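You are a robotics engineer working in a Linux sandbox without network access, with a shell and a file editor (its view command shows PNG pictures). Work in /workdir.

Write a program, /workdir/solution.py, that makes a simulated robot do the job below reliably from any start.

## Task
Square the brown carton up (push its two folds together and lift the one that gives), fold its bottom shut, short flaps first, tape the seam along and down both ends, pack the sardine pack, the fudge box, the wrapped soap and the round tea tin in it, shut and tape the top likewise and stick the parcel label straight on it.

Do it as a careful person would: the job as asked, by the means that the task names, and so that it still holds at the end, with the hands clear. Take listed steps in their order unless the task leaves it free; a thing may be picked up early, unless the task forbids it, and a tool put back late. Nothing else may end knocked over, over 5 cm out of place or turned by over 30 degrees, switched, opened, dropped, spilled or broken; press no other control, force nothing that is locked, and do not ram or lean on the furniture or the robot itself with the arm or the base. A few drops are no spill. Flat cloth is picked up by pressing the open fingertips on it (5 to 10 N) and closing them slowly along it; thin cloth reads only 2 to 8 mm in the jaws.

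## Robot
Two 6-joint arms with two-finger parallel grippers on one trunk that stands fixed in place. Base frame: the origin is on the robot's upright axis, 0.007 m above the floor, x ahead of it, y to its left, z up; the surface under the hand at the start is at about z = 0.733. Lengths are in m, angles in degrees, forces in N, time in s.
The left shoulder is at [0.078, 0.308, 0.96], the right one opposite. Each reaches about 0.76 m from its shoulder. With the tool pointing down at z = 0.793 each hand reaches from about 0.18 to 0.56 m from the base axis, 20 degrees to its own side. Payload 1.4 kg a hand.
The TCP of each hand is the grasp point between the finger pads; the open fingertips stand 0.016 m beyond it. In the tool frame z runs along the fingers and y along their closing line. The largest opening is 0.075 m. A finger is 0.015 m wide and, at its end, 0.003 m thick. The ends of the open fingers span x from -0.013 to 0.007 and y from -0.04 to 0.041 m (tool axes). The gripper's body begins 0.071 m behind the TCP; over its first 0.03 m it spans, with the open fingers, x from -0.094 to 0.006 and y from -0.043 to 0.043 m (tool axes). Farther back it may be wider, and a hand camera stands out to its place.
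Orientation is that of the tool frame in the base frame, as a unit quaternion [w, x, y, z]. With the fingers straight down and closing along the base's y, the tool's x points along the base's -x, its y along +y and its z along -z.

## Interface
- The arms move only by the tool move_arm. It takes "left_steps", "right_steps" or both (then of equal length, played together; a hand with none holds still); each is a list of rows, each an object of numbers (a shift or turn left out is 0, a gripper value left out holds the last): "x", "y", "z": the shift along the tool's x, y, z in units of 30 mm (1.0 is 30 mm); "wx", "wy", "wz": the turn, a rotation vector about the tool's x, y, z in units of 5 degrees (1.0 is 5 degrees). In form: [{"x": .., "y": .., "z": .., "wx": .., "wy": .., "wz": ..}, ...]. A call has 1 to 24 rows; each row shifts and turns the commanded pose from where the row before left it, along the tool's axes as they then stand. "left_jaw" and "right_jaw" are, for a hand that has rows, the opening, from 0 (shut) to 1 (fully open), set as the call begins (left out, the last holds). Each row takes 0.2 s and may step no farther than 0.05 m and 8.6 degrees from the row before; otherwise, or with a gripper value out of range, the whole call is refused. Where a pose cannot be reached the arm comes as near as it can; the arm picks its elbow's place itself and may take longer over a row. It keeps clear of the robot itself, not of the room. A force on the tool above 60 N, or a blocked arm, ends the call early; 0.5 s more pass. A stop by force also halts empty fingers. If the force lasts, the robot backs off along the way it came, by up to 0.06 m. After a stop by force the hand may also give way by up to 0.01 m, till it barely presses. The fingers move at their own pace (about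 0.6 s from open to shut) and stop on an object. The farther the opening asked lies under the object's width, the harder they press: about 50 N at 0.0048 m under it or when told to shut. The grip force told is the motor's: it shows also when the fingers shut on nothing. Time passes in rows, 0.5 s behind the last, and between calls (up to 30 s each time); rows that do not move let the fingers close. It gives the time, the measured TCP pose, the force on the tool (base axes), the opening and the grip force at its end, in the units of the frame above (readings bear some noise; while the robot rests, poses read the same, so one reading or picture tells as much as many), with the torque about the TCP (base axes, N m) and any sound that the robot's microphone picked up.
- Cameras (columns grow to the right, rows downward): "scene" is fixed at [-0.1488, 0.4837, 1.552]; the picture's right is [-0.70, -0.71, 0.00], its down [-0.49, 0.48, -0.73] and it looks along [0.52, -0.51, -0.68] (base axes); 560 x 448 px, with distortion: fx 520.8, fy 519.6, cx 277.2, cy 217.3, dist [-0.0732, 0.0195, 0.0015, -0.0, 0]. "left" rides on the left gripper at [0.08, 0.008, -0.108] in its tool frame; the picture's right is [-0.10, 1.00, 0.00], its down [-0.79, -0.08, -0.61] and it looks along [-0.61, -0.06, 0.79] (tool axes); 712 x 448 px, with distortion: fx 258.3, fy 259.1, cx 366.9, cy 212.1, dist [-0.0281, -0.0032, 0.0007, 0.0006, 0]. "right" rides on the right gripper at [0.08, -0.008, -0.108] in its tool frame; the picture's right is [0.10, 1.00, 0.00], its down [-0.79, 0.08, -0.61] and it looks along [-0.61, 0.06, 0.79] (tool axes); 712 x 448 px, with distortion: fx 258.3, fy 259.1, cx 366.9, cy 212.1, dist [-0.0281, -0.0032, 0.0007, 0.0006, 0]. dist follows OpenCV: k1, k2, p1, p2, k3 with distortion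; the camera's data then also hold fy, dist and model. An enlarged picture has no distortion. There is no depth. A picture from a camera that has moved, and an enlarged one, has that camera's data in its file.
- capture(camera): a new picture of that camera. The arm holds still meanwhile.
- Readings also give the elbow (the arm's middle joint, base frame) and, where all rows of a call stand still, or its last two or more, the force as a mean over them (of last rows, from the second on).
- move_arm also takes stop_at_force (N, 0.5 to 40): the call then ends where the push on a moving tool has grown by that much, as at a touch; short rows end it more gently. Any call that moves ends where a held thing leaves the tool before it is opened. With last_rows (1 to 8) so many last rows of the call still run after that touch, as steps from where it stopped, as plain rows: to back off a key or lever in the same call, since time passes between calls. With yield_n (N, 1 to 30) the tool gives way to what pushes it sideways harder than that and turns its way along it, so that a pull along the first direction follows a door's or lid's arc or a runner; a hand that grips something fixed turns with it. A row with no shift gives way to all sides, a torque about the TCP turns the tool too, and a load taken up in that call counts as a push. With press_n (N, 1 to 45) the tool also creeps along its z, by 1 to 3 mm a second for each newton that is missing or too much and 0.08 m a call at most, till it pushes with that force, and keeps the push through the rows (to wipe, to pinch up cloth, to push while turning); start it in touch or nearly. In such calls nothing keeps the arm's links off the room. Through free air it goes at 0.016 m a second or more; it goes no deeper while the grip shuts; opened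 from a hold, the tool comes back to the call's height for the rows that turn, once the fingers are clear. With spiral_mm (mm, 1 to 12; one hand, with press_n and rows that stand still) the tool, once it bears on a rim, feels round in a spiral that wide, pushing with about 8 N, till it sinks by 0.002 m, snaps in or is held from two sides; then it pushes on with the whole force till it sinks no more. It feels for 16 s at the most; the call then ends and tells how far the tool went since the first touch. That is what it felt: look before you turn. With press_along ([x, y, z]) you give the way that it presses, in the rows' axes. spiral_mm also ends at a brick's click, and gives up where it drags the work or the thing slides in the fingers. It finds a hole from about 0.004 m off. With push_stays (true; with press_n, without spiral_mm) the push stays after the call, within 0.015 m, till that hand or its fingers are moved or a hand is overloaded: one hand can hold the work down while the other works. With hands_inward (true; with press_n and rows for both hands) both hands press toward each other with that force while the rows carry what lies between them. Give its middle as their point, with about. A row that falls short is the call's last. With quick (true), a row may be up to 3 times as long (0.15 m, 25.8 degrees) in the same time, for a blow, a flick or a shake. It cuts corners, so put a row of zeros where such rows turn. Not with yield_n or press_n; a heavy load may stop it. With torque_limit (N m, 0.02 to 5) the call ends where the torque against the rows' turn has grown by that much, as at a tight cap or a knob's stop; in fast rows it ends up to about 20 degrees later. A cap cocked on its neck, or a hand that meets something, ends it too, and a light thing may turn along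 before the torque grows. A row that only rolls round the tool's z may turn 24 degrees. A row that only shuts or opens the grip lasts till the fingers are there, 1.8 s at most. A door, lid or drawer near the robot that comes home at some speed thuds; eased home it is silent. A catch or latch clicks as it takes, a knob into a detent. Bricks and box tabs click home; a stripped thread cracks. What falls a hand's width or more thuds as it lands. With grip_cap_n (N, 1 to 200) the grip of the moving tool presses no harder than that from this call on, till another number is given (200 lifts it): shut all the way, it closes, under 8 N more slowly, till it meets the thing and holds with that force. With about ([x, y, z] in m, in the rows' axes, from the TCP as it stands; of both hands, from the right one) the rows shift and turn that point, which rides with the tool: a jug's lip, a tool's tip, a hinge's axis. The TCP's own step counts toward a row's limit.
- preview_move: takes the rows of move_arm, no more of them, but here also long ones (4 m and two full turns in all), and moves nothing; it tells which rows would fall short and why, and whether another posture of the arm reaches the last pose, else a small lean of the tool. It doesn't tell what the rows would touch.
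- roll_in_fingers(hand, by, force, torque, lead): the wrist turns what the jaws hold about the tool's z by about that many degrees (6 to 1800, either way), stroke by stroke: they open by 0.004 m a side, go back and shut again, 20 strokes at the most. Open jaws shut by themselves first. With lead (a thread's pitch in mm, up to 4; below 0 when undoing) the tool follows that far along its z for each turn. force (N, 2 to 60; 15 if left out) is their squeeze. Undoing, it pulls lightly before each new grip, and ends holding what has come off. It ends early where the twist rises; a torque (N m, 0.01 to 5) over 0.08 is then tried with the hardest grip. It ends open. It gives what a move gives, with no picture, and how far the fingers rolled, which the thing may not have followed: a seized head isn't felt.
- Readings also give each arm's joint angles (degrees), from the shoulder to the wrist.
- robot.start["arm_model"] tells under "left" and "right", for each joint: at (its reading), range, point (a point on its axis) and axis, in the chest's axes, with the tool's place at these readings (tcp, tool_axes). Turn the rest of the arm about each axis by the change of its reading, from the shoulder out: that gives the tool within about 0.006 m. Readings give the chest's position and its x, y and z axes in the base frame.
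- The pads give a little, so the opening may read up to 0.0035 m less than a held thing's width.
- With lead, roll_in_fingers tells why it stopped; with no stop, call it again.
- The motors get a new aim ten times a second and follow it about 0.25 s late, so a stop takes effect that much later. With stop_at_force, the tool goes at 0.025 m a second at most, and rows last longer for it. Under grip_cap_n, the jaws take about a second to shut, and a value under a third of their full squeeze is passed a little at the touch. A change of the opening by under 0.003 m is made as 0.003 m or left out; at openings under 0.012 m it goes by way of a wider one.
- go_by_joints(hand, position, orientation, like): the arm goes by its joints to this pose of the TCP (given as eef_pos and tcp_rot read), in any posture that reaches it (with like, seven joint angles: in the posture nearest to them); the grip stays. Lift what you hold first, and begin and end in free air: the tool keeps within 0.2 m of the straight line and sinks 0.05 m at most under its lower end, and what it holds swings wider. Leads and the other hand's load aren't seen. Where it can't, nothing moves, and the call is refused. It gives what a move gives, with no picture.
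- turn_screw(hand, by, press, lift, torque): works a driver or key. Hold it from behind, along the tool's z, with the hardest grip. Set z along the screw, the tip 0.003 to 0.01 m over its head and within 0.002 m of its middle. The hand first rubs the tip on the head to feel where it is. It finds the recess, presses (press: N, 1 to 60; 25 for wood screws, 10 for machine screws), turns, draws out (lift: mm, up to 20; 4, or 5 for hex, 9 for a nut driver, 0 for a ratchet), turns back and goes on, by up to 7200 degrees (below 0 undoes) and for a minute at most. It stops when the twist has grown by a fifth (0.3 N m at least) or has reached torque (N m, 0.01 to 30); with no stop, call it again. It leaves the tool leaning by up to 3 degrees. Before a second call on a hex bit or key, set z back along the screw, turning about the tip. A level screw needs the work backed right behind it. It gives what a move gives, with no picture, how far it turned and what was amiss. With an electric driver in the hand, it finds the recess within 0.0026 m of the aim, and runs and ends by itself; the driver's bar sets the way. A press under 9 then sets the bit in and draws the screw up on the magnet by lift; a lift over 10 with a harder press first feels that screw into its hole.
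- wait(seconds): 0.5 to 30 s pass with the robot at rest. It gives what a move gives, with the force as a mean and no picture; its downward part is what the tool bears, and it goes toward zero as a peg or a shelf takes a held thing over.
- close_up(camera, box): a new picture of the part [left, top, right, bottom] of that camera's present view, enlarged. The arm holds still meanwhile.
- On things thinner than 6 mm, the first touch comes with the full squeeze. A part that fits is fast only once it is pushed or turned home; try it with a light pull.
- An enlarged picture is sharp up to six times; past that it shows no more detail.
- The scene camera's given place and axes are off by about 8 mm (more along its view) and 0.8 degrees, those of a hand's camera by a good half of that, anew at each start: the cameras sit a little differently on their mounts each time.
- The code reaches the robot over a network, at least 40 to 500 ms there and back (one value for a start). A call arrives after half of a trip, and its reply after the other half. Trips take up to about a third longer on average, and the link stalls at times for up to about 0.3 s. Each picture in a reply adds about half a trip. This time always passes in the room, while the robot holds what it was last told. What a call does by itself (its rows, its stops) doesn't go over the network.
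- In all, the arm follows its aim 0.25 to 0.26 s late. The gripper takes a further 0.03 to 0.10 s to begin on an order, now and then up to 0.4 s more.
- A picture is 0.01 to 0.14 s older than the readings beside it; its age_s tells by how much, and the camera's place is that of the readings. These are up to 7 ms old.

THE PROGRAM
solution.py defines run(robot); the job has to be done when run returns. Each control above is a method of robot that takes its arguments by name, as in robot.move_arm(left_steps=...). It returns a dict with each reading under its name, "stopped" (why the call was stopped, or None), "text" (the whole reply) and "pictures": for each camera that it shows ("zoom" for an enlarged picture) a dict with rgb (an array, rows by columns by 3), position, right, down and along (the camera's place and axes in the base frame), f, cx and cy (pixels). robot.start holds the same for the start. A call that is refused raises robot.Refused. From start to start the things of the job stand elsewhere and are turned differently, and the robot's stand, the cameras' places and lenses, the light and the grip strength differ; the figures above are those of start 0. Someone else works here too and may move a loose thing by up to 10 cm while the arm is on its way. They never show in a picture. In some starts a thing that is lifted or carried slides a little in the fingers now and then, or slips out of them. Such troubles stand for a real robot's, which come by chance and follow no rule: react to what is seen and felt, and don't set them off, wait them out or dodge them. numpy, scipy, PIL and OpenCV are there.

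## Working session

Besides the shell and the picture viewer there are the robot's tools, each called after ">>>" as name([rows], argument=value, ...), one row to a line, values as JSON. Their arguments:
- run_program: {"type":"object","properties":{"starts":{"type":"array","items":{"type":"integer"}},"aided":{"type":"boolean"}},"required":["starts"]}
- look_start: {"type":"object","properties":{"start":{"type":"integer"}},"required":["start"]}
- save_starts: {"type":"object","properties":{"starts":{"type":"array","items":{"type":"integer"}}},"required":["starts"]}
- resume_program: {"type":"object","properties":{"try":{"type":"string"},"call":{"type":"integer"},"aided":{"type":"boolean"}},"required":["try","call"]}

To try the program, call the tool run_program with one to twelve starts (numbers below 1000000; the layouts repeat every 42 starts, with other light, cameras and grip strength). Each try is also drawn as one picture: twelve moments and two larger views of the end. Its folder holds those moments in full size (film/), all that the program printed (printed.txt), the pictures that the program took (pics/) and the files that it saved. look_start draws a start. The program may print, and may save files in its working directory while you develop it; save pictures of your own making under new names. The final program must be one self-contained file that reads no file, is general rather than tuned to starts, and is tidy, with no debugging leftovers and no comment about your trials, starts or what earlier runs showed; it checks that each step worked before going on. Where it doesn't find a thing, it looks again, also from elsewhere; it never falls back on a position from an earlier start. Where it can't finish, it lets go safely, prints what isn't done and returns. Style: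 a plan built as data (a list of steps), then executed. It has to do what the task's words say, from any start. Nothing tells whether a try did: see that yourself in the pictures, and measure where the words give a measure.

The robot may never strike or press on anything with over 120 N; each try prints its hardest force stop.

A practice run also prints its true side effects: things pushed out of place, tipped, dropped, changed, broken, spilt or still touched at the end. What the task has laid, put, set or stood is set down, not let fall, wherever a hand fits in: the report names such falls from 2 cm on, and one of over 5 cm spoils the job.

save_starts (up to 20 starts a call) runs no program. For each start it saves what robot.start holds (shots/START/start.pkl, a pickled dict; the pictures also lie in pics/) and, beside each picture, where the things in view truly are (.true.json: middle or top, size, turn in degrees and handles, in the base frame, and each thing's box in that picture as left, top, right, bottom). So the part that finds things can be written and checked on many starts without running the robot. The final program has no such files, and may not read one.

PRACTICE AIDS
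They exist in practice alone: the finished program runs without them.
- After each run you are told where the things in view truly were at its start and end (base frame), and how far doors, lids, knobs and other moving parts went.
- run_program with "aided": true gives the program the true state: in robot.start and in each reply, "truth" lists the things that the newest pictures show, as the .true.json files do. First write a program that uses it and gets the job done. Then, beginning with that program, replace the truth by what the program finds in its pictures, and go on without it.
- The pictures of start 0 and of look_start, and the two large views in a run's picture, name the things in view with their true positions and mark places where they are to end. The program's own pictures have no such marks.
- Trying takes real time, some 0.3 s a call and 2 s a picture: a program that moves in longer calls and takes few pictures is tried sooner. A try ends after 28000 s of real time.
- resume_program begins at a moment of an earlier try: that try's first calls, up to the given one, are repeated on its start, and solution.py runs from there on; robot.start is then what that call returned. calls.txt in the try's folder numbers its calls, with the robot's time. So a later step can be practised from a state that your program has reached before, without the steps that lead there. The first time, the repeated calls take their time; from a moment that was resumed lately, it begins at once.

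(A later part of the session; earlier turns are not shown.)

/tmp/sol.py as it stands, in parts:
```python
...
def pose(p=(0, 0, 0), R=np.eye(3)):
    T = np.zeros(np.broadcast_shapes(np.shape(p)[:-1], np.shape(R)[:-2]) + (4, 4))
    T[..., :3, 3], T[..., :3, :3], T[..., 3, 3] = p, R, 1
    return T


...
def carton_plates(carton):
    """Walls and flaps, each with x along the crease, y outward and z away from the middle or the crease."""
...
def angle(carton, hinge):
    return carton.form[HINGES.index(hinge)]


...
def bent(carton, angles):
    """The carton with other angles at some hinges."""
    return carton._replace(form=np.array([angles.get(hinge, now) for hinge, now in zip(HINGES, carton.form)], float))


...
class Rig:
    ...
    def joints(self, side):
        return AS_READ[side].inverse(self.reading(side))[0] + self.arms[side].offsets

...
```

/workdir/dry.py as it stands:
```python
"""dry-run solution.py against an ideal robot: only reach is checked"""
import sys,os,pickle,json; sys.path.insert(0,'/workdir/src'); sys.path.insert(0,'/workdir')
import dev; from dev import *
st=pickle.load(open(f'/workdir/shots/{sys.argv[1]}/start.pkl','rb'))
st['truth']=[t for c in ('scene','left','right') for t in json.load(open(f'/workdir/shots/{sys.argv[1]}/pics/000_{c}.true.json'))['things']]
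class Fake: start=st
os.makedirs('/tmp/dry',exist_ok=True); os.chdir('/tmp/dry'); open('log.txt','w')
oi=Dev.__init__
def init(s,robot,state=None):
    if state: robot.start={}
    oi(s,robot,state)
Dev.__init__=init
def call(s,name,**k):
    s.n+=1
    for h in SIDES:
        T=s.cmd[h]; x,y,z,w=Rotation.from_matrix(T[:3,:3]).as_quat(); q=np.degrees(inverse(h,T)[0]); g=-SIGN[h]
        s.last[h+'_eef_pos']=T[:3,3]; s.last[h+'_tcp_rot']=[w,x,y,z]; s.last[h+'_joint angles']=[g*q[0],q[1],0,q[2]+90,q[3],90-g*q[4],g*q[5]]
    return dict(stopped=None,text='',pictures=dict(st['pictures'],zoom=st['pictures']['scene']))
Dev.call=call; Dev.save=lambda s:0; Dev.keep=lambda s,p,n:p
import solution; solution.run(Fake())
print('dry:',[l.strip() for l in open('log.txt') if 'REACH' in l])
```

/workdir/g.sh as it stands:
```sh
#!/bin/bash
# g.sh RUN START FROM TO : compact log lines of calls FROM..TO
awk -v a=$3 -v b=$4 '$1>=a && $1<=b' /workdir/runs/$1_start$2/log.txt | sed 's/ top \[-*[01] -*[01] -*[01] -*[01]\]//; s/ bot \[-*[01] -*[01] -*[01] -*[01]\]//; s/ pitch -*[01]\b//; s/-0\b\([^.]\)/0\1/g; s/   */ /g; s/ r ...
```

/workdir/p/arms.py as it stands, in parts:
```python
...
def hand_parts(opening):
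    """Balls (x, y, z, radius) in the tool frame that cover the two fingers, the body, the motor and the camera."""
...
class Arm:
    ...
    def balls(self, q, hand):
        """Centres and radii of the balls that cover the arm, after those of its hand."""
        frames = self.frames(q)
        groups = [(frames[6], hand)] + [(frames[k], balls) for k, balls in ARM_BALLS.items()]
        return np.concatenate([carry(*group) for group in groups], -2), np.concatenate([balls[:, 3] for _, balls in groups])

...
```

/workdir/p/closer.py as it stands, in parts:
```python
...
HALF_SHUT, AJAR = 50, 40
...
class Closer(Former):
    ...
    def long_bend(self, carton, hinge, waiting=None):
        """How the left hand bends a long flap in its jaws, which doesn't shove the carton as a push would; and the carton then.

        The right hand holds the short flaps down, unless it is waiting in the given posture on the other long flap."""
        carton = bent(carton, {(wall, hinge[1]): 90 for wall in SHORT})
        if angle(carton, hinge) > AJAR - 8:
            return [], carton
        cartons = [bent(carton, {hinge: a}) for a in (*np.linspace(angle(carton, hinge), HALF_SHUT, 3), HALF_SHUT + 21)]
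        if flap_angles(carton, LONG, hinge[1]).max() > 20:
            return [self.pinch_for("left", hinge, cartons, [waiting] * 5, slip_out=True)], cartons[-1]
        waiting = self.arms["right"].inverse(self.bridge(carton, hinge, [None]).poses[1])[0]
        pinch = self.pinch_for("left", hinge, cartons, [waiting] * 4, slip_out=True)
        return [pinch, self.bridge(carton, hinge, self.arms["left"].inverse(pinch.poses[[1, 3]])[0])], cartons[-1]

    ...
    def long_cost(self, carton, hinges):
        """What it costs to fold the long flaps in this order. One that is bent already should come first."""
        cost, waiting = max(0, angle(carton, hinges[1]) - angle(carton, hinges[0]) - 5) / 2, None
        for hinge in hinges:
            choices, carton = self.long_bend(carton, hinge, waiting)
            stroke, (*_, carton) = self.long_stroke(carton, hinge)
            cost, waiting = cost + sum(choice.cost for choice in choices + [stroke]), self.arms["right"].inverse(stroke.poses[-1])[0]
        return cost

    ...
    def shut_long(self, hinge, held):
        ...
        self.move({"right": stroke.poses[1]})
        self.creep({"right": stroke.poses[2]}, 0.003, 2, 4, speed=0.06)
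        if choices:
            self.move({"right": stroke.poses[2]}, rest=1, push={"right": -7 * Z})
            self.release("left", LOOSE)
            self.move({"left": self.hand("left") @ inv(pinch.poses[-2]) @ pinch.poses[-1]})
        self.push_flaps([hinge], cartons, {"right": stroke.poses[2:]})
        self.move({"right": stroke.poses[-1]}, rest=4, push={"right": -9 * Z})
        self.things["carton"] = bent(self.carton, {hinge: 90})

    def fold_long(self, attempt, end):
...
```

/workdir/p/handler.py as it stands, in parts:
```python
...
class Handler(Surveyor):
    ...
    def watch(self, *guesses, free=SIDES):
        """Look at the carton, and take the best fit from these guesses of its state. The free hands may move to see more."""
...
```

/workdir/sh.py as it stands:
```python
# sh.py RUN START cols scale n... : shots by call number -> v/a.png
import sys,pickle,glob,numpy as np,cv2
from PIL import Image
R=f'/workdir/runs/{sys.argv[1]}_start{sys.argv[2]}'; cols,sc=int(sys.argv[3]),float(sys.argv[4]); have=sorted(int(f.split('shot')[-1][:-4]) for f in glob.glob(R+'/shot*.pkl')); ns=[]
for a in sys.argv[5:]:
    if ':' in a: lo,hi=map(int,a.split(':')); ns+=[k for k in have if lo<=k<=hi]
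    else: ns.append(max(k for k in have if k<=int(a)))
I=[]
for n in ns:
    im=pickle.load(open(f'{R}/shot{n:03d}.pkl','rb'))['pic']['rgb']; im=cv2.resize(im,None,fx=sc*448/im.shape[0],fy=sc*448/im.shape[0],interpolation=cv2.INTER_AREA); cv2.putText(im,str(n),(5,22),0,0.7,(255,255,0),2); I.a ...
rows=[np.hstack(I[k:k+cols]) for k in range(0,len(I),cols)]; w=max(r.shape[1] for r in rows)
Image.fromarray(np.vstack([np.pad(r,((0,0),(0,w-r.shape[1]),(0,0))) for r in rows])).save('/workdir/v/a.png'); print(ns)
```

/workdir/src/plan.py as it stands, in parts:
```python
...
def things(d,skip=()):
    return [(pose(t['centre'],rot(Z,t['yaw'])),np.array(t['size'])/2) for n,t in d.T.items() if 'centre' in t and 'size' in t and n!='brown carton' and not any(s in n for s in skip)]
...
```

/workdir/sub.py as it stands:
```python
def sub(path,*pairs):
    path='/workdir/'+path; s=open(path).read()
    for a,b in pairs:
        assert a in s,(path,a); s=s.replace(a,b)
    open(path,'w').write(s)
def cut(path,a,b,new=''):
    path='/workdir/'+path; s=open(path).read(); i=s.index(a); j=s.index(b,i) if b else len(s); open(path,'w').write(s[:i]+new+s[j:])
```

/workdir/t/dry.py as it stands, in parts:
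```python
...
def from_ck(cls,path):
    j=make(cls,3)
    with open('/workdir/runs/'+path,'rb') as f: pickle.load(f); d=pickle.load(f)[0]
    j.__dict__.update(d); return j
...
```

```bash
cd /workdir; cat > e1.py <<'E'
from sub import *
sub('p/closer.py',('if angle(carton, hinge) > AJAR - 8:','if angle(carton, hinge) > AJAR:'),
('''        """What it costs to fold the long flaps in this order. One that is bent already should come first."""
        cost, waiting = max(0, angle(carton, hinges[1]) - angle(carton, hinges[0]) - 5) / 2, None
''','''        """What it costs to fold the long flaps in this order. One that is bent already should come first.

        Else the far one should: folded last, it catches on the left hand, which drags an empty carton along."""
        drags = carton_plates(carton)[hinges[0][0]].pose[0, 1] < 0 and not self.packed
        cost, waiting = max(0, angle(carton, hinges[1]) - angle(carton, hinges[0]) - 5) / 2 + 4 * drags, None
'''),
('''        self.things["carton"] = bent(self.carton, {hinge: 90})
''','''        self.things["carton"] = bent(self.watch(bent(self.carton, {hinge: 90}), free=()), {hinge: 90})
'''))
E
PYTHONPATH=. python3 e1.py; W=200 ./g.sh 095 15 150 292 | tail -42; sed -n 292,402p p/former.py
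```

```text
158 ([594 -93 142] 76.3 ((3 [-1 1 -8]))) TRUE [606 -86 150] yaw 92 roll 109 c 74 bot [0 -5 0 0]
160 ([550 -109 216] 70.9 ((3 [-2 3 -7]))) TRUE [559 -111 212] yaw 100 roll 130 pitch -3 c 72 bot [0 -5 0 0]
162 ([497 -132 216] 65.4 ((3 [0 0 -3]))) TRUE [503 -141 208] yaw 110 roll 152 pitch -3 c 70 bot [0 -5 0 0]
164 ([440 -157 187] 60 ((3 [0 -1 2]))) TRUE [445 -176 172] yaw 119 roll 173 pitch 2 c 69 bot [0 -7 0 0]
166 ([440 -157 137] 60 ((3 [-1 4 -4]))) TRUE [442 -154 136] yaw 119 c 58
172 see 0.80/0.80 641 [447 -159 137] yaw 123 c 58 bot [-2 -7 0 2] ERR [0 -1 1] -0.2 [0 0 0 0 0 -2 -2 0 2]
172 STEP 3 open_up | sim 280 wall 463 cpu 35
178 see 0.80/0.80 640 [447 -159 136] yaw 123 c 58 bot [-2 -7 0 2] ERR [1 -1 0] -0.3 [0 0 0 0 0 -2 -2 0 2]
178 true (back front) ((l 2) (r 1.4)) [450 -220] 116
181 call move_arm None (left hand out of reach, approached as far as the arm can: row 1 (row 1: the arm would meet the other arm; short by 0.018 m and 2.0 degrees))
183 FAILED square a pose was out of reach (square:393 pinch:286 come_to:183 creep:185 move:180 play:163)
186 at failure TRUE [446 -158 136] yaw 124 c 58 bot [0 -6 0 0]
190 call move_arm None (left hand out of reach, approached as far as the arm can: row 1 (row 1: the arm would meet the other arm; short by 0.025 m and 1.0 degrees))
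191 AND a pose was out of reach
200 see 0.81/0.81 512 [446 -160 137] yaw 123 c 58 top [0 0 0 2] bot [-3 -8 -1 2] ERR [-1 -2 1] -0.2 [1 0 0 0 1 -3 -2 -1 2]
206 see 0.81/0.81 513 [445 -160 137] yaw 123 c 58 top [0 0 0 2] bot [-3 -8 0 2] ERR [-1 -2 1] -0.2 [1 0 0 0 1 -3 -2 0 2]
206 STEP 3 open_up | sim 325 wall 513 cpu 44
212 see 0.81/0.81 512 [445 -160 138] yaw 123 c 58 top [0 1 0 2] bot [-3 -8 0 2] ERR [-1 -2 2] -0.3 [1 0 1 0 1 -3 -2 0 2]
212 true (back front) ((l 1.9) (r 1.4)) [450 -220] 116
216 call move_arm None (left hand out of reach, approached as far as the arm can: row 1 (row 1: the arm would meet the other arm; short by 0.011 m and 1.0 degrees))
218 FAILED square a pose was out of reach (square:393 pinch:286 come_to:183 creep:185 move:180 play:163)
221 at failure TRUE [446 -158 136] yaw 124 c 58 bot [0 -6 0 0]
225 call move_arm None (left hand out of reach, approached as far as the arm can: row 1 (row 1: the arm would meet the other arm; short by 0.02 m and 2.0 degrees))
226 AND a pose was out of reach
235 see 0.81/0.81 523 [446 -160 137] yaw 123 c 58 top [0 1 0 2] bot [-3 -8 -1 2] ERR [-1 -2 1] -0.3 [1 0 1 0 1 -3 -2 -1 2]
241 see 0.81/0.81 521 [446 -160 138] yaw 123 c 58 top [0 1 0 2] bot [-3 -8 -1 2] ERR [-1 -2 2] -0.3 [1 0 1 0 1 -3 -2 -1 2]
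241 STEP 3 open_up | sim 385 wall 561 cpu 54
247 see 0.81/0.81 522 [446 -160 138] yaw 123 c 58 top [1 1 0 2] bot [-3 -8 -1 2] ERR [-1 -2 2] -0.3 [1 1 1 0 1 -3 -2 -1 2]
247 true (back front) ((l 1.9) (r 1.4)) [450 -220] 116
251 call move_arm None (left hand out of reach, approached as far as the arm can: row 1 (row 1: the arm would meet the other arm; short by 0.016 m and 2.0 degrees))
253 FAILED square a pose was out of reach (square:393 pinch:286 come_to:183 creep:185 move:180 play:163)
256 at failure TRUE [446 -158 136] yaw 124 c 58 bot [0 -6 0 0]
260 call move_arm None (left hand out of reach, approached as far as the arm can: row 1 (row 1: the arm would meet the other arm; short by 0.02 m and 2.0 degrees))
261 AND a pose was out of reach
270 see 0.81/0.81 515 [445 -160 137] yaw 123 c 58 top [0 1 0 2] bot [-3 -8 0 3] ERR [-1 -2 1] -0.2 [1 0 1 0 1 -3 -2 0 3]
276 see 0.81/0.81 516 [445 -160 138] yaw 123 c 58 top [0 1 0 2] bot [-3 -8 0 2] ERR [-1 -2 2] -0.3 [1 0 1 0 1 -3 -2 0 2]
276 STEP 3 open_up | sim 440 wall 620 cpu 64
282 see 0.81/0.81 515 [445 -160 138] yaw 123 c 58 top [0 1 0 2] bot [-3 -8 0 3] ERR [-1 -2 2] -0.3 [1 0 1 0 1 -3 -2 0 3]
282 true (back front) ((l 1.9) (r 1.5)) [450 -220] 116
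286 call move_arm None (left hand out of reach, approached as far as the arm can: row 1 (row 1: the arm would meet the other arm; short by 0.022 m and 2.0 degrees))
288 FAILED square a pose was out of reach (square:393 pinch:286 come_to:183 creep:185 move:180 play:163)
291 at failure TRUE [446 -158 136] yaw 124 c 58 bot [0 -6 0 0]

    def take_through(self, cartons, choices, numbers):
        """Take the pinched carton through those of its states."""
        for n in numbers:
            self.things["carton"], landing = cartons[n], n == len(cartons) - 1
            for c in choices:
                middle = apply(inv(c.poses[n + 1]), sheared(cartons[n], 90).pose[:3, 3]) if len(choices) == 1 else TIP
                self.load[c.side] = Load(weight=0 if landing else CARTON_WEIGHT / len(choices), middle=middle)
            self.move({c.side: c.poses[n + 1] for c in choices}, 0.035 if landing else 0.1)
            self.shoot("scene")  #D
            peek("truth", (mm(cartons[n].pose[:3, 3] - self.table * Z), cartons[n].form[0], [(mm(self.opening(c.side)), mm(self.lag(c.side))) for c in choices]))  #D
            if min(self.opening(c.side) for c in choices) < 0.001:
                raise Failed("the flap slipped out of the jaws")

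    def let_go(self, choices):
        for c in choices:
            self.grip(c.side, PINCH)
        self.move({c.side: c.poses[-1] for c in choices})
        self.step_back(*[c.side for c in choices])

    def stand_plan(self, carton, holder=None, attempt=0, but=(), most=60):
        """How a hand can take the open carton by a bottom flap and stand it where there is room: its states, and the hand's way.

        If the right arm holds it at first, with the joints given, that falls to the left hand."""
        corner = angle(carton, "corner")
        first, slack = (tipped(carton), min(corner, SPRUNG)) if lying(carton) else (resting(carton, self.table + 0.03), corner)
        standing = resting(carton._replace(pose=carton.pose @ turn(X, 90 * lying(carton))), self.table)
        places, cost = self.work_spots([sheared(standing, slack, 1)], FOLDING, 0.04, range(58, 150, 15), but)
        sides, others = (SIDES, ()) if holder is None else (["left"], [holder] * 2)

        def plan(n):
            way = [resting(carton._replace(pose=P), self.table + 0.05) for P in blend(first.pose, places[n] @ standing.pose, np.array([0.3, 0.65, 1]))]
            way = [sheared(c, slack + share * (corner - slack), 1) for c, share in zip([first, *way], (0.45, 0.3, 0.15, 0))]
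            cartons = [carton, *way, resting(way[-1], self.table)]
            choice = cheapest(self.pinch_for(side, (wall, "bottom"), cartons, others, True) for side in sides for wall in LONG[:2 - lying(carton)])
            return choice.cost + sum(self.crowding(pose()[None], shape("carton", c), self.solids("carton", *but), 0.02, 1)[0] for c in way[1:3]), (cartons, choice)

        return cheapest_of(cost + np.random.default_rng(attempt).uniform(0, 0.7, len(cost)), plan, most)[1]

    def stand(self, carton, attempt, held=False):
        """Stand the carton on its top flaps where there is room. If it is held, the right hand lets go once the left one has it."""
        cartons, choice = self.stand_plan(carton, self.joints("right") if held else None, attempt)
        log("   stand", why(choice), mm(cartons[-1].pose[:2, 3]), heading(cartons[-1].pose[:3, 0]))  #D
        if held:
            self.pinch(carton, [choice])
            self.ease("right")
            self.move({"right": pose(0.04 * Z - 0.04 * carton.pose[:3, 0]) @ self.hand("right")}, jaws={"right": ASTRIDE + 0.012})
        self.make_way(choice, [solid for c in cartons for solid in shape("carton", c)])
        if not held:
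            self.pinch(carton, [choice])
        self.take_through(cartons, [choice], range(1, 6))
        self.let_go([choice])
        return self.watch(*[sheared(self.carton, angle(self.carton, "corner") + more, 1) for more in (0, -10, 25)])

    def open_up(self, attempt):
        """Open the flat carton, and stand it up."""
        if lying(self.watch()):
            if angle(self.carton, "corner") < 14:
                self.break_open(self.carton, attempt)
            held = self.raise_walls(self.carton)
            self.stand(self.carton, attempt, held)

    def shear_to(self, corner, carton, holds):
        """Work the hands, which hold walls of the carton in this state, till it shows that corner. Gives the corner that it shows."""
        aim, planned = angle(carton, "corner"), carton_plates(carton)
        for left in range(4)[::-1]:
            seen = angle(self.watch(carton, free=()), "corner")
            if abs(seen - corner) < 1 or not left:
                return seen
            aim += np.clip(corner - seen, -6, 6)
            wanted = carton_plates(sheared(carton, aim))
            self.move({side: wanted[wall].pose @ inv(planned[wall].pose) @ hand for side, wall, hand in holds}, GENTLY)

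    def square_plan(self, carton, attempt):
        """How both hands can lean the walls over and set the carton down square where there is room: its states, the walls that they hold, and their ways."""
        states = [sheared(carton, a) for a in (90, OVERBENT + 2, 92)]
        places, cost = self.work_spots(states[:2])

        def plan(n):
            cartons = [carton, carton] + [c._replace(pose=places[n] @ c.pose) for c in states + states[:1]]
            cartons[1:-1], found = [resting(c, self.table + 0.015) for c in cartons[1:-1]], []
            for first in LONG:
                left = self.pinch_for("left", (first, "bottom"), cartons)
                for second in sorted(set(WALLS) - {first}) if left.cost < DOABLE else ["left"]:
                    right = self.pinch_for("right", (second, "bottom"), cartons, self.arms["left"].inverse(left.poses)[0])
                    found.append((left.cost + right.cost + 1.5 * (second in SHORT), (cartons, (first, second), [left, right])))
            return cheapest(found)

        return cheapest_of(cost + np.random.default_rng(attempt).uniform(0, 0.5, len(cost)), plan, 4)[1]

    def square(self, attempt):
        """With a flap in each hand, lean the walls the other way till the creases yield, and set the carton down square."""
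        carton = self.watch()
        cost = self.work_spots([carton])[1]
        if abs(angle(carton, "corner") - 90) < 2 and cost[0] < cost.min() + 2:
            return
        cartons, walls, choices = self.square_plan(carton, attempt)
        if max(c.cost for c in choices) > 2 * FAIR:
            carton = self.stand(carton, attempt)
            cartons, walls, choices = self.square_plan(carton, attempt)
        log("   true", walls, why(*choices), mm(cartons[-1].pose[:2, 3]), heading(cartons[-1].pose[:3, 0]))  #D
        self.pinch(carton, choices)
        self.take_through(cartons, choices, (1, 2, 3))
        self.shear_to(OVERBENT, cartons[3], [(c.side, wall, c.poses[4]) for c, wall in zip(choices, walls)])
        self.wait(30)
        self.take_through(cartons, choices, (4, 5))
        self.shear_to(92, cartons[5], [(c.side, wall, c.poses[6]) for c, wall in zip(choices, walls)])
        self.let_go(choices)
        if abs(angle(self.watch(), "corner") - 90.5) > 3 + 0.7 * attempt:
            raise Failed("the carton did not stay square")
```

```bash
cd /workdir; sed -n 1,29p p/arms.py; sed -n 53,143p p/arms.py; grep -E "^ *(179|180|181|215|216) " runs/095_start15/read.txt | cut -c1-250; grep -E "^ *(180|181)[ :]" runs/095_start15/calls.txt | cut -c1-600; cat t/dry.py | head -60
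```

```text
from geometry import *

# ---------------------------------------------------------------- the robot's build

SIDES = ("left", "right")
SIGN = {"left": 1.0, "right": -1.0}
OTHER = {"left": "right", "right": "left"}

# Joint vectors are in radians: base yaw, three pitches, wrist yaw, roll; all right-handed,
# and zero with the upper arm upright and the rest pointing ahead.
UPPER, FORE, FORE_UP, WRIST, HAND, HAND_SIDE = 0.264, 0.245, 0.06, 0.074, 0.1663, 0.044
LINKS = pose([[0, 0, 0], [0.02, 0, 0], [0, 0, UPPER], [FORE, 0, FORE_UP], [WRIST, 0, 0], [0, 0, 0]])
JOINT_AXES = (2, 1, 1, 1, 2, 0)
TOOL = pose([HAND, 0, -HAND_SIDE], np.column_stack([-Z, Y, X]))
SHOULDER = {side: np.array([0.06, 0.3 * SIGN[side], 0.96]) for side in SIDES}
LOW = {"left": np.radians([-173, -88, -88, -88, -88, -118]), "right": np.radians([-148, -88, -88, -88, -88, -118])}
HIGH = {"left": np.radians([148, 118, 85, 88, 88, 118]), "right": np.radians([173, 118, 85, 88, 88, 118])}
STIFFNESS = np.array([80.0, 80, 80, 10, 10, 10])
FRICTION = np.radians([0.4, 1.0, 1.0, 1.2, 1.2, 1.2])
MOUNT = {side: pose([0.08, 0.008 * s, -0.108], axes([-0.61, -0.06 * s, 0.79], [-0.1 * s, 1, 0])) for side, s in SIGN.items()}
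TRUE_AT = np.radians([0, 10, 16, 64, 0, 0])
TIP = np.array([-0.003, 0.0, 0.016])
ARM_BALLS = {1: np.array([(0, 0, 0.065, 0.042), (0, 0, 0.13, 0.042), (0, 0, 0.2, 0.042)]),
             2: np.array([(0, 0, 0, 0.055), (0.06, 0, 0.06, 0.045), (0.12, 0, 0.06, 0.038), (0.18, 0, 0.06, 0.038), (0.02, 0, 0.045, 0.08)]),
             3: np.array([(0, 0, 0, 0.045), (0.03, 0, 0.05, 0.035), (0.074, 0, 0.06, 0.037)])}
POLE = np.outer([-0.09, -0.04, 0.02], Z)
TRUNK = [Solid(pose([0, 0, 0.82]), (0.165, 0.42, 0.036)), Solid(pose([-0.05, 0, 1.2]), (0.05, 0.1, 0.4))]


class Arm:
    """An arm's geometry. Its trim holds the offsets of its joints, and nudges of its camera and of its stand.

    The stand is placed so that the offsets leave the TCP where it is read in the posture TRUE_AT.
    Joint vectors, poses and trims may be single or come in arrays."""

    def __init__(self, side, trim=np.zeros(18)):
        self.side, self.offsets, self.mount = side, trim[..., :6], MOUNT[side] @ nudge(trim[..., 6:12])
        self.stand = pose(SHOULDER[side])
        read, bare = (self.forward(q)[..., :3, 3] for q in (TRUE_AT, TRUE_AT + self.offsets))
        self.stand = pose(read) @ nudge(trim[..., 12:]) @ pose(-bare) @ self.stand

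    def frames(self, q):
        """Frames of the six links and of the tool."""
        q = np.asarray(q)
        T, frames, cos, sin = self.stand, [], np.cos(q), np.sin(q)
        for n, k in enumerate(JOINT_AXES):
            M = LINKS[n] + np.zeros(q.shape[:-1] + (1, 1))
            i, j = (k + 1) % 3, (k + 2) % 3
            M[..., i, i], M[..., j, j], M[..., j, i], M[..., i, j] = cos[..., n], cos[..., n], sin[..., n], -sin[..., n]
            T = T @ M
            frames.append(T)
        return frames + [T @ TOOL]

    def forward(self, q):
        return self.frames(q)[-1]

    def jacobian(self, q, point):
        """How a point of the tool shifts with each joint."""
        frames = self.frames(q)
        w = np.stack([F[..., :3, k] for F, k in zip(frames, JOINT_AXES)], -1)
        return np.cross(w, apply(frames[-1], point)[..., None] - np.stack([F[..., :3, 3] for F in frames[:6]], -1), axis=-2)

    def inverse(self, T):
        """Joints for tool poses, and their least margin to a limit in degrees (below 0: out of reach)."""
        T = inv(self.stand) @ T
        x, y, z = (np.moveaxis(T[..., :3, k], -1, 0) for k in range(3))
        w = np.moveaxis(apply(T, [-HAND_SIDE, 0, -HAND]), -1, 0)
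        q1 = np.arctan2(w[1], w[0])
        c, s = np.cos(q1), np.sin(q1)
        pitch = np.arctan2(-z[2], c * z[0] + s * z[1])
        q5 = np.arcsin(np.clip(c * z[1] - s * z[0], -1, 1))
        r = np.hypot(w[0], w[1]) - 0.02 - WRIST * np.cos(pitch)
        h = w[2] + WRIST * np.sin(pitch)
        fore, d = math.hypot(FORE, FORE_UP), np.hypot(r, h)
        bend = np.arccos(np.clip((d * d - UPPER ** 2 - fore ** 2) / (2 * UPPER * fore), -1, 1))
        q2 = np.arctan2(r, h) - np.arctan2(fore * np.sin(bend), UPPER + fore * np.cos(bend))
        q3 = bend - math.pi / 2 + math.atan2(FORE_UP, FORE)
        q4 = wrap(pitch - q2 - q3, 2 * math.pi)
        up = np.array([c * np.sin(pitch), s * np.sin(pitch), np.cos(pitch)])
        q = np.stack([q1, q2, q3, q4, q5, np.arctan2((up * y).sum(0), -(up * x).sum(0))], -1)
        low, high = self.limits()
        return q, np.minimum(np.degrees(np.minimum(q - low, high - q).min(-1)), 500 * np.minimum(UPPER + fore - d, outreach(q) - 0.03))

    def limits(self):
        return LOW[self.side] + np.maximum(self.offsets, 0), HIGH[self.side] + np.minimum(self.offsets, 0)

    def balls(self, q, hand):
        """Centres and radii of the balls that cover the arm, after those of its hand."""
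        frames = self.frames(q)
        groups = [(frames[6], hand)] + [(frames[k], balls) for k, balls in ARM_BALLS.items()]
        return np.concatenate([carry(*group) for group in groups], -2), np.concatenate([balls[:, 3] for _, balls in groups])

    def lumps(self, q, opening, own_camera):
        """Convex groups of balls that hide things from a camera."""
        frames = self.frames(q)
        parts = hand_parts(opening)
        parts[:3] = [part * [1, 1, 1, 0] + np.c_[0 * r, 0.3 * r * np.sign(part[:, 1]), 0 * r, 1.3 * r] for part in parts[:3] for r in [part[:, 3]]]
        groups = [(frames[6], part) for part in parts[:4 if own_camera else 5]]
        groups += [(frames[0], np.array([(0, 0, -0.1, 0.05), (0.01, 0, 0, 0.055)])), (frames[2], ARM_BALLS[2][:4]),
                   (frames[1], np.array([(0, 0, 0, 0.045), (0, 0, UPPER, 0.045)])), (frames[3], ARM_BALLS[3])]
        return [(carry(*group), group[1][:, 3] + (0.003 if own_camera else 0.01)) for group in groups]


AS_READ = {side: Arm(side) for side in SIDES}


def off_trunk(side, Q, hand):
    """How far each ball of an arm is from the trunk, as the robot itself reckons it from these joint readings."""
    centres, radii = AS_READ[side].balls(Q, hand)
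    return np.min([distance(centres, solid) for solid in TRUNK], 0) - radii


def admissible(side, Q, opening):
    """The nearest joint vectors that the robot will take as a command."""
    for _ in range(2):
        room = off_trunk(side, Q[:, None] + 0.001 * np.eye(7, 6), np.vstack(hand_parts(opening))).min(-1)
        slope = (room[:, :6] - room[:, 6:]) / 0.001
        Q = Q + slope * np.clip(0.006 - room[:, 6:], 0, 0.02) / ((slope ** 2).sum(1, keepdims=True) + 0.001)
    least = np.maximum(LOW[side], np.radians([-180, -90, -74, -90, -86, -120]))
    return np.clip(Q, least + 0.02, HIGH[side] - [0.02, 0.02, 0.02, 0.02, 0.05, 0.02])
179 l [514 -150 1074] q [41 44 43 29 75 -2] F [-9 8 -4] w 50.2 0 r [321 -307 1238] q [-2 -25 78 77 74 -98] F [1 1 4] w 58.1 0
180 l [516 -150 1076] q [41 45 43 29 76 -3] F [-11 10 -6] w 50.2 0 r [414 -263 1059] q [22 10 83 75 140 69] F [2 -1 4] w 50.2 0
181 l [516 -150 1076] q [41 45 43 29 76 -3] F [-9 8 -5] w 50.2 0 r [416 -263 1058] q [22 10 82 76 140 70] F [-5 -6 -6] w 50.2 0
215 l [516 -150 1075] q [41 45 41 30 75 -3] F [-4 5 0] w 50.2 0 r [413 -263 1061] q [22 10 82 77 140 70] F [-6 -6 -6] w 50.2 0
216 l [516 -150 1074] q [41 45 41 30 75 -3] F [8 -7 5] w 50.2 0 r [414 -263 1062] q [22 10 82 77 140 71] F [-6 -6 -5] w 50.2 0
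180 296.1 s move_arm
181 297.1 s move_arm
from common import *
from survey import *
import copy
LAY=pickle.load(open('/workdir/t/lay.pkl','rb')); st=pickle.load(open('/workdir/shots/9/start.pkl','rb'))
def make(cls,n):
    class Fake:
        start=st; Refused=KeyError; t=0
        def move_arm(s,**k):
            s.t+=.7+.2*max([len(b) for a,b in k.items() if 'steps' in a]+[0]); r=dict(j.reply,stopped=None,text='',time=s.t)
            for h in SIDES:
                T=AS_READ[h].forward(j.aim[h]); r[h+'_eef_pos']=T[:3,3]; r[h+'_tcp_rot']=np.roll(Rotation.from_matrix(T[:3,:3]).as_quat(),1)
                if h+'_jaw' in k: r[h+'_grip_width']=max(k[h+'_jaw']*.075,getattr(j,'fake_width',.003))
            return r
        wait=move_arm
    class Dry(cls):
        def shoot(s,*a,**k): pass
        look=shoot
        def watch(s,*g,**k):
            if g: s.things['carton']=g[0]
            return s.carton
        def close_look(s,side,name): j.fake_width=2*GOODS[name][1][1] if name in GOODS else .022; return True
        def review(s): pass
        def check_held(s,side): pass
        def pinch(s,*a): j.fake_width=.003; cls.pinch(s,*a)
    j=Dry(Fake()); j.table,j.things=copy.deepcopy(LAY[n]); j.home=dict(j.things)
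    feet=corners([s for s in j.solids() if s.colour]); j.free=cv2.convexHull(feet[feet[:,2]<j.table+.02,:2].astype(np.float32))[:,0].astype(float)
    j.step_back(); return j
def from_ck(cls,path):
    j=make(cls,3)
    with open('/workdir/runs/'+path,'rb') as f: pickle.load(f); d=pickle.load(f)[0]
    j.__dict__.update(d); return j
def replay(cls,run,n,count=3):
    """A job in the state of the last checkpoint before call n, with the readings and the last pictures of call n; its real watch() is j.real_watch."""
    import harness,os,types
    ck=[f for f in sorted(glob.glob(f'/workdir/runs/{run}/ck*.pkl')) if int(f[-8:-4])<=n][-1]
    j=from_ck(cls,ck[14:]); shots=[]
    for k in range(n-count+1,n+1):
        d=pickle.load(open(f'/workdir/runs/{run}/shot{k:03d}.pkl','rb')); r=j.reply=d['last']; p=d['pic']
        cam=min(SIDES,key=lambda s:np.linalg.norm(np.array(r[s+'_eef_pos'])-p['position'])); cam=cam if np.linalg.norm(np.array(r[cam+'_eef_pos'])-p['position'])<.2 else 'scene'
        shots.append(j.snapshot(cam,p))
    j.restart(*SIDES); harness.H.T=d['T']; harness.H.job=j; j.true=harness.true_carton()
    j.look=lambda *a,**k:[j.view(s) for s in shots]; j.real_watch=types.MethodType(cls.watch,j); return j
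```

```bash
cd /workdir/t; cat > meet.py <<'E'
from dry import *
from job import *
import os
R='/workdir/runs/095_start15'
print(sorted(f for f in os.listdir(R) if f.startswith('shot1'))[-14:])
j=from_ck(Job,'095_start15/ck0172.pkl')
d=pickle.load(open(R+'/shot184.pkl','rb')); j.reply=d['last']
q={s:j.joints(s) for s in SIDES}
hand=np.vstack(hand_parts(.05))
for name,arms,Q in (('true',j.arms,q),('read',AS_READ,{s:q[s]-j.arms[s].offsets for s in SIDES})):
    (a,ra),(b,rb)=[arms[s].balls(Q[s],hand) for s in SIDES]
    D=np.linalg.norm(a[:,None]-b[None],axis=2)-ra[:,None]-rb[None]
    for k in np.argsort(D.ravel())[:4]:
        i,m=np.unravel_index(k,D.shape); print(name,mm(D[i,m]),i,m,len(hand),mm(ra[i]),mm(rb[m]),mm(a[i]),mm(b[m]))
print({s:np.degrees(j.arms[s].offsets).round(1) for s in SIDES})
E
python3 meet.py; cd ..; python3 sh.py 095 15 3 1 184:187
```

```text
['shot170.pkl', 'shot171.pkl', 'shot172.pkl', 'shot173.pkl', 'shot174.pkl', 'shot175.pkl', 'shot176.pkl', 'shot177.pkl', 'shot178.pkl', 'shot184.pkl', 'shot185.pkl', 'shot186.pkl', 'shot198.pkl', 'shot199.pkl']
true 37.0 28 48 38 16.0 37.0 [ 493. -117. 1171.] [ 423. -158. 1208.]
true 44.0 23 48 38 12.0 37.0 [ 495. -137. 1153.] [ 423. -158. 1208.]
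true 51.0 26 48 38 16.0 37.0 [ 480. -104. 1140.] [ 423. -158. 1208.]
true 59.0 22 48 38 12.0 37.0 [ 483. -126. 1125.] [ 423. -158. 1208.]
read 12.0 28 48 38 16.0 37.0 [ 474. -127. 1187.] [ 418. -152. 1209.]
read 22.0 23 48 38 12.0 37.0 [ 477. -148. 1170.] [ 418. -152. 1209.]
read 27.0 26 48 38 16.0 37.0 [ 463. -116. 1155.] [ 418. -152. 1209.]
read 35.0 30 48 38 32.0 37.0 [ 470.  -73. 1168.] [ 418. -152. 1209.]
{'left': array([ 0.3,  0.1,  0.1,  5.1, -2.3, -0.7]), 'right': array([-0.2,  0.9,  0.3,  0.1,  1.6,  2.7])}
[184, 185, 186]
```

View /workdir/v/a.png

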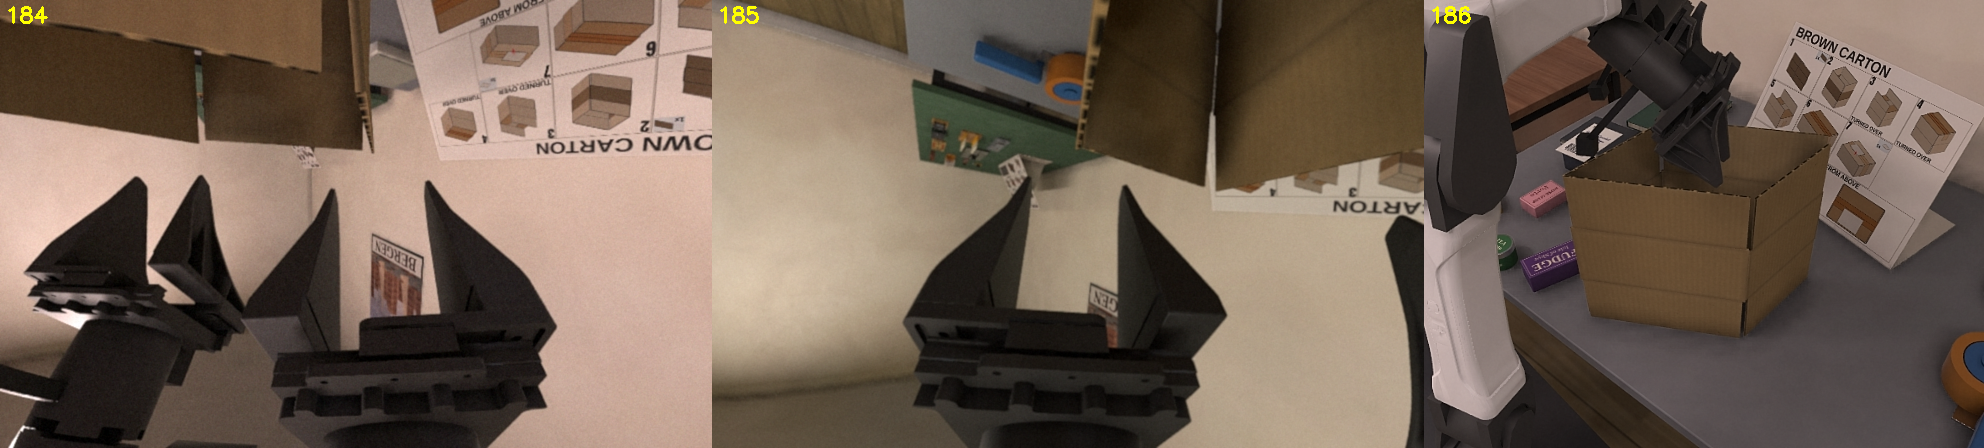

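```bash
cd /workdir; W=220 ./g.sh 095 17 690 835 | tail -60; grep -E "^ *(769|770|771|772) " runs/095_start17/read.txt | cut -c1-250
```

```text
690 gripped fudge 51 50 6.6
691 lifted 51 6
694 held fudge 0.904 108 [3 0 -3] [0 0 0] (ERR [1 1 2])
700 held fudge 0.871 86 [-1 1 4] [0 -3 0] (ERR [1 -1 0])
703 see 0.77/0.77 302 [412 -197 51] yaw 118 c 90 ERR [0 2 0] -0.2
703 put fudge ((r 0.7)) [395 -190 777]
707 down 178 [0 -2 -1] [0 -1 1]
708 down 146 [0 -1 -3] [0 0 0]
709 down 113 [-1 -1 -3] [0 0 0]
710 down 81 [-2 0 -3] [0 0 0]
711 down 48 [-2 -1 -2] [0 0 0]
712 down 16 [-1 -1 -5] [1 0 -2]
713 down 0 [-2 -1 -15] [3 0 -12]
718 seen fudge 0.81/0.81 68 [398 -220 57] 114 ERR [4 -27 21] -6.3 [-0.04]
718 seen sardine 0.76/0.76 77 [472 -203 21] 120 ERR [0 7 1] 1.3 [-0.01]
718 STEP 13 | sim 1294 wall 1542 cpu 88
724 see 0.75/0.77 350 [412 -197 50] yaw 119 c 90 top [0 2 -1 -1] ERR [-1 3 -1] 0.2
727 soap 0.815
727 pick soap ((r 0.8))
733 seen soap 0.89/0.89 105 [297 241 14] 79 ERR [-3 8 2] 0.7 [0]
740 gripped soap 49 49 14.5
741 call move_arm stopped in row 7 (right hand): the held thing left the tool; the commanded pose is now the measured one ()
741 FAILED stopped in row 7 (right hand): the held thing left the tool; the commanded pose is now the measured one (pack:83 take:121 move:180 play:158)
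744 at failure TRUE [413 -200 51] yaw 118 c 90
756 see 0.84/0.84 496 [412 -199 52] yaw 118 c 89 top [1 2 -2 -2] ERR [-2 1 1] -0.2 [-1 0 1 -2 -2 0 0 0 0]
762 see 0.84/0.84 495 [412 -199 51] yaw 118 c 89 top [1 2 -2 -2] ERR [-2 1 0] -0.2 [-1 0 1 -2 -2 0 0 0 0]
764 seen fudge 0.69/0.69 79 [392 -198 24] 120 ERR [-2 -5 -12] 0.4 [-0.07]
764 seen soap 0.02/0.12 75 [384 -148 21] 45 ERR [93 -353 10] -33.1 [0]
764 seen sardine 0.68/0.68 77 [474 -206 22] 120 ERR [2 4 2] 0.9 [0]
770 seen soap 0.85/0.85 72 [286 202 14] 78 ERR [-5 -3 2] 0.3 [-0.03]
770 soap 0.0724
770 pick soap ((r 0.1))
771 call move_arm None (left hand out of reach, approached as far as the arm can: row 22 (row 22: the arm would meet the robot's body; short by 0.004 m and 5.0 degrees))
772 FAILED a pose was out of reach (pack:83 take:103 make_way:114 lookout:202 go:172 play:163)
775 at failure TRUE [413 -200 51] yaw 118 c 90
786 see 0.83/0.83 507 [412 -199 51] yaw 118 c 89 top [0 2 -2 -2] ERR [-1 1 0] -0.2 [-1 0 1 -2 -2 0 0 0 0]
792 see 0.83/0.83 508 [412 -199 51] yaw 118 c 90 top [0 2 -2 -2] ERR [-1 1 -1] -0.2 [0 0 1 -2 -2 0 0 0 0]
794 seen fudge 0.74/0.74 79 [390 -198 24] 120 ERR [-4 -5 -12] 0 [-0.08]
794 seen soap 0.03/0.12 60 [378 -150 21] 0 ERR [87 -355 9] -77.6 [-0.03]
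794 seen sardine 0.68/0.68 77 [472 -207 21] 121 ERR [0 3 1] 1.6 [0.01]
800 seen soap 0.84/0.84 72 [286 201 14] 78 ERR [-5 -4 2] 0.2 [-0.03]
800 soap 0.0721
800 pick soap ((r 0.1))
801 call move_arm None (left hand out of reach, approached as far as the arm can: row 22 (row 22: the arm would meet the robot's body; short by 0.003 m and 5.0 degrees))
802 FAILED a pose was out of reach (pack:83 take:103 make_way:114 lookout:202 go:172 play:163)
805 at failure TRUE [413 -200 51] yaw 118 c 90
816 see 0.84/0.84 509 [412 -200 52] yaw 118 c 89 top [1 2 -2 -2] ERR [-2 0 0] -0.2 [-1 0 1 -2 -2 0 0 0 0]
822 see 0.83/0.83 507 [412 -200 51] yaw 118 c 89 top [0 2 -2 -2] ERR [-2 0 0] -0.2 [-1 0 1 -2 -2 0 0 0 0]
824 seen fudge 0.73/0.73 76 [389 -198 25] 120 ERR [-5 -5 -11] 0.3 [-0.09]
824 seen soap 0.02/0.11 60 [386 -150 21] 170 ERR [95 -355 10] -88.4 [-0.03]
824 seen sardine 0.66/0.66 80 [471 -206 21] 120 ERR [-1 4 1] 1.5 [0.01]
830 seen soap 0.85/0.85 72 [286 202 14] 79 ERR [-5 -3 2] 0.7 [-0.03]
830 soap 0.0726
830 pick soap ((r 0.1))
831 call move_arm None (left hand out of reach, approached as far as the arm can: row 22 (row 22: the arm would meet the robot's body; short by 0.003 m and 4.0 degrees))
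832 FAILED a pose was out of reach (pack:83 take:103 make_way:114 lookout:202 go:172 play:163)
835 at failure TRUE [413 -200 51] yaw 118 c 90
771 l [148 401 916] q [-98 32 130 84 62 36] F [2 0 3] w 0.0 34 r [373 -264 972] q [-15 1 115 59 63 97] F [-6 2 -2] w 75.1 0
772 l [148 401 916] q [-98 32 130 84 62 36] F [0 1 1] w 0.0 34 r [373 -264 972] q [-15 1 115 59 63 97] F [-6 2 -2] w 75.1 0
```

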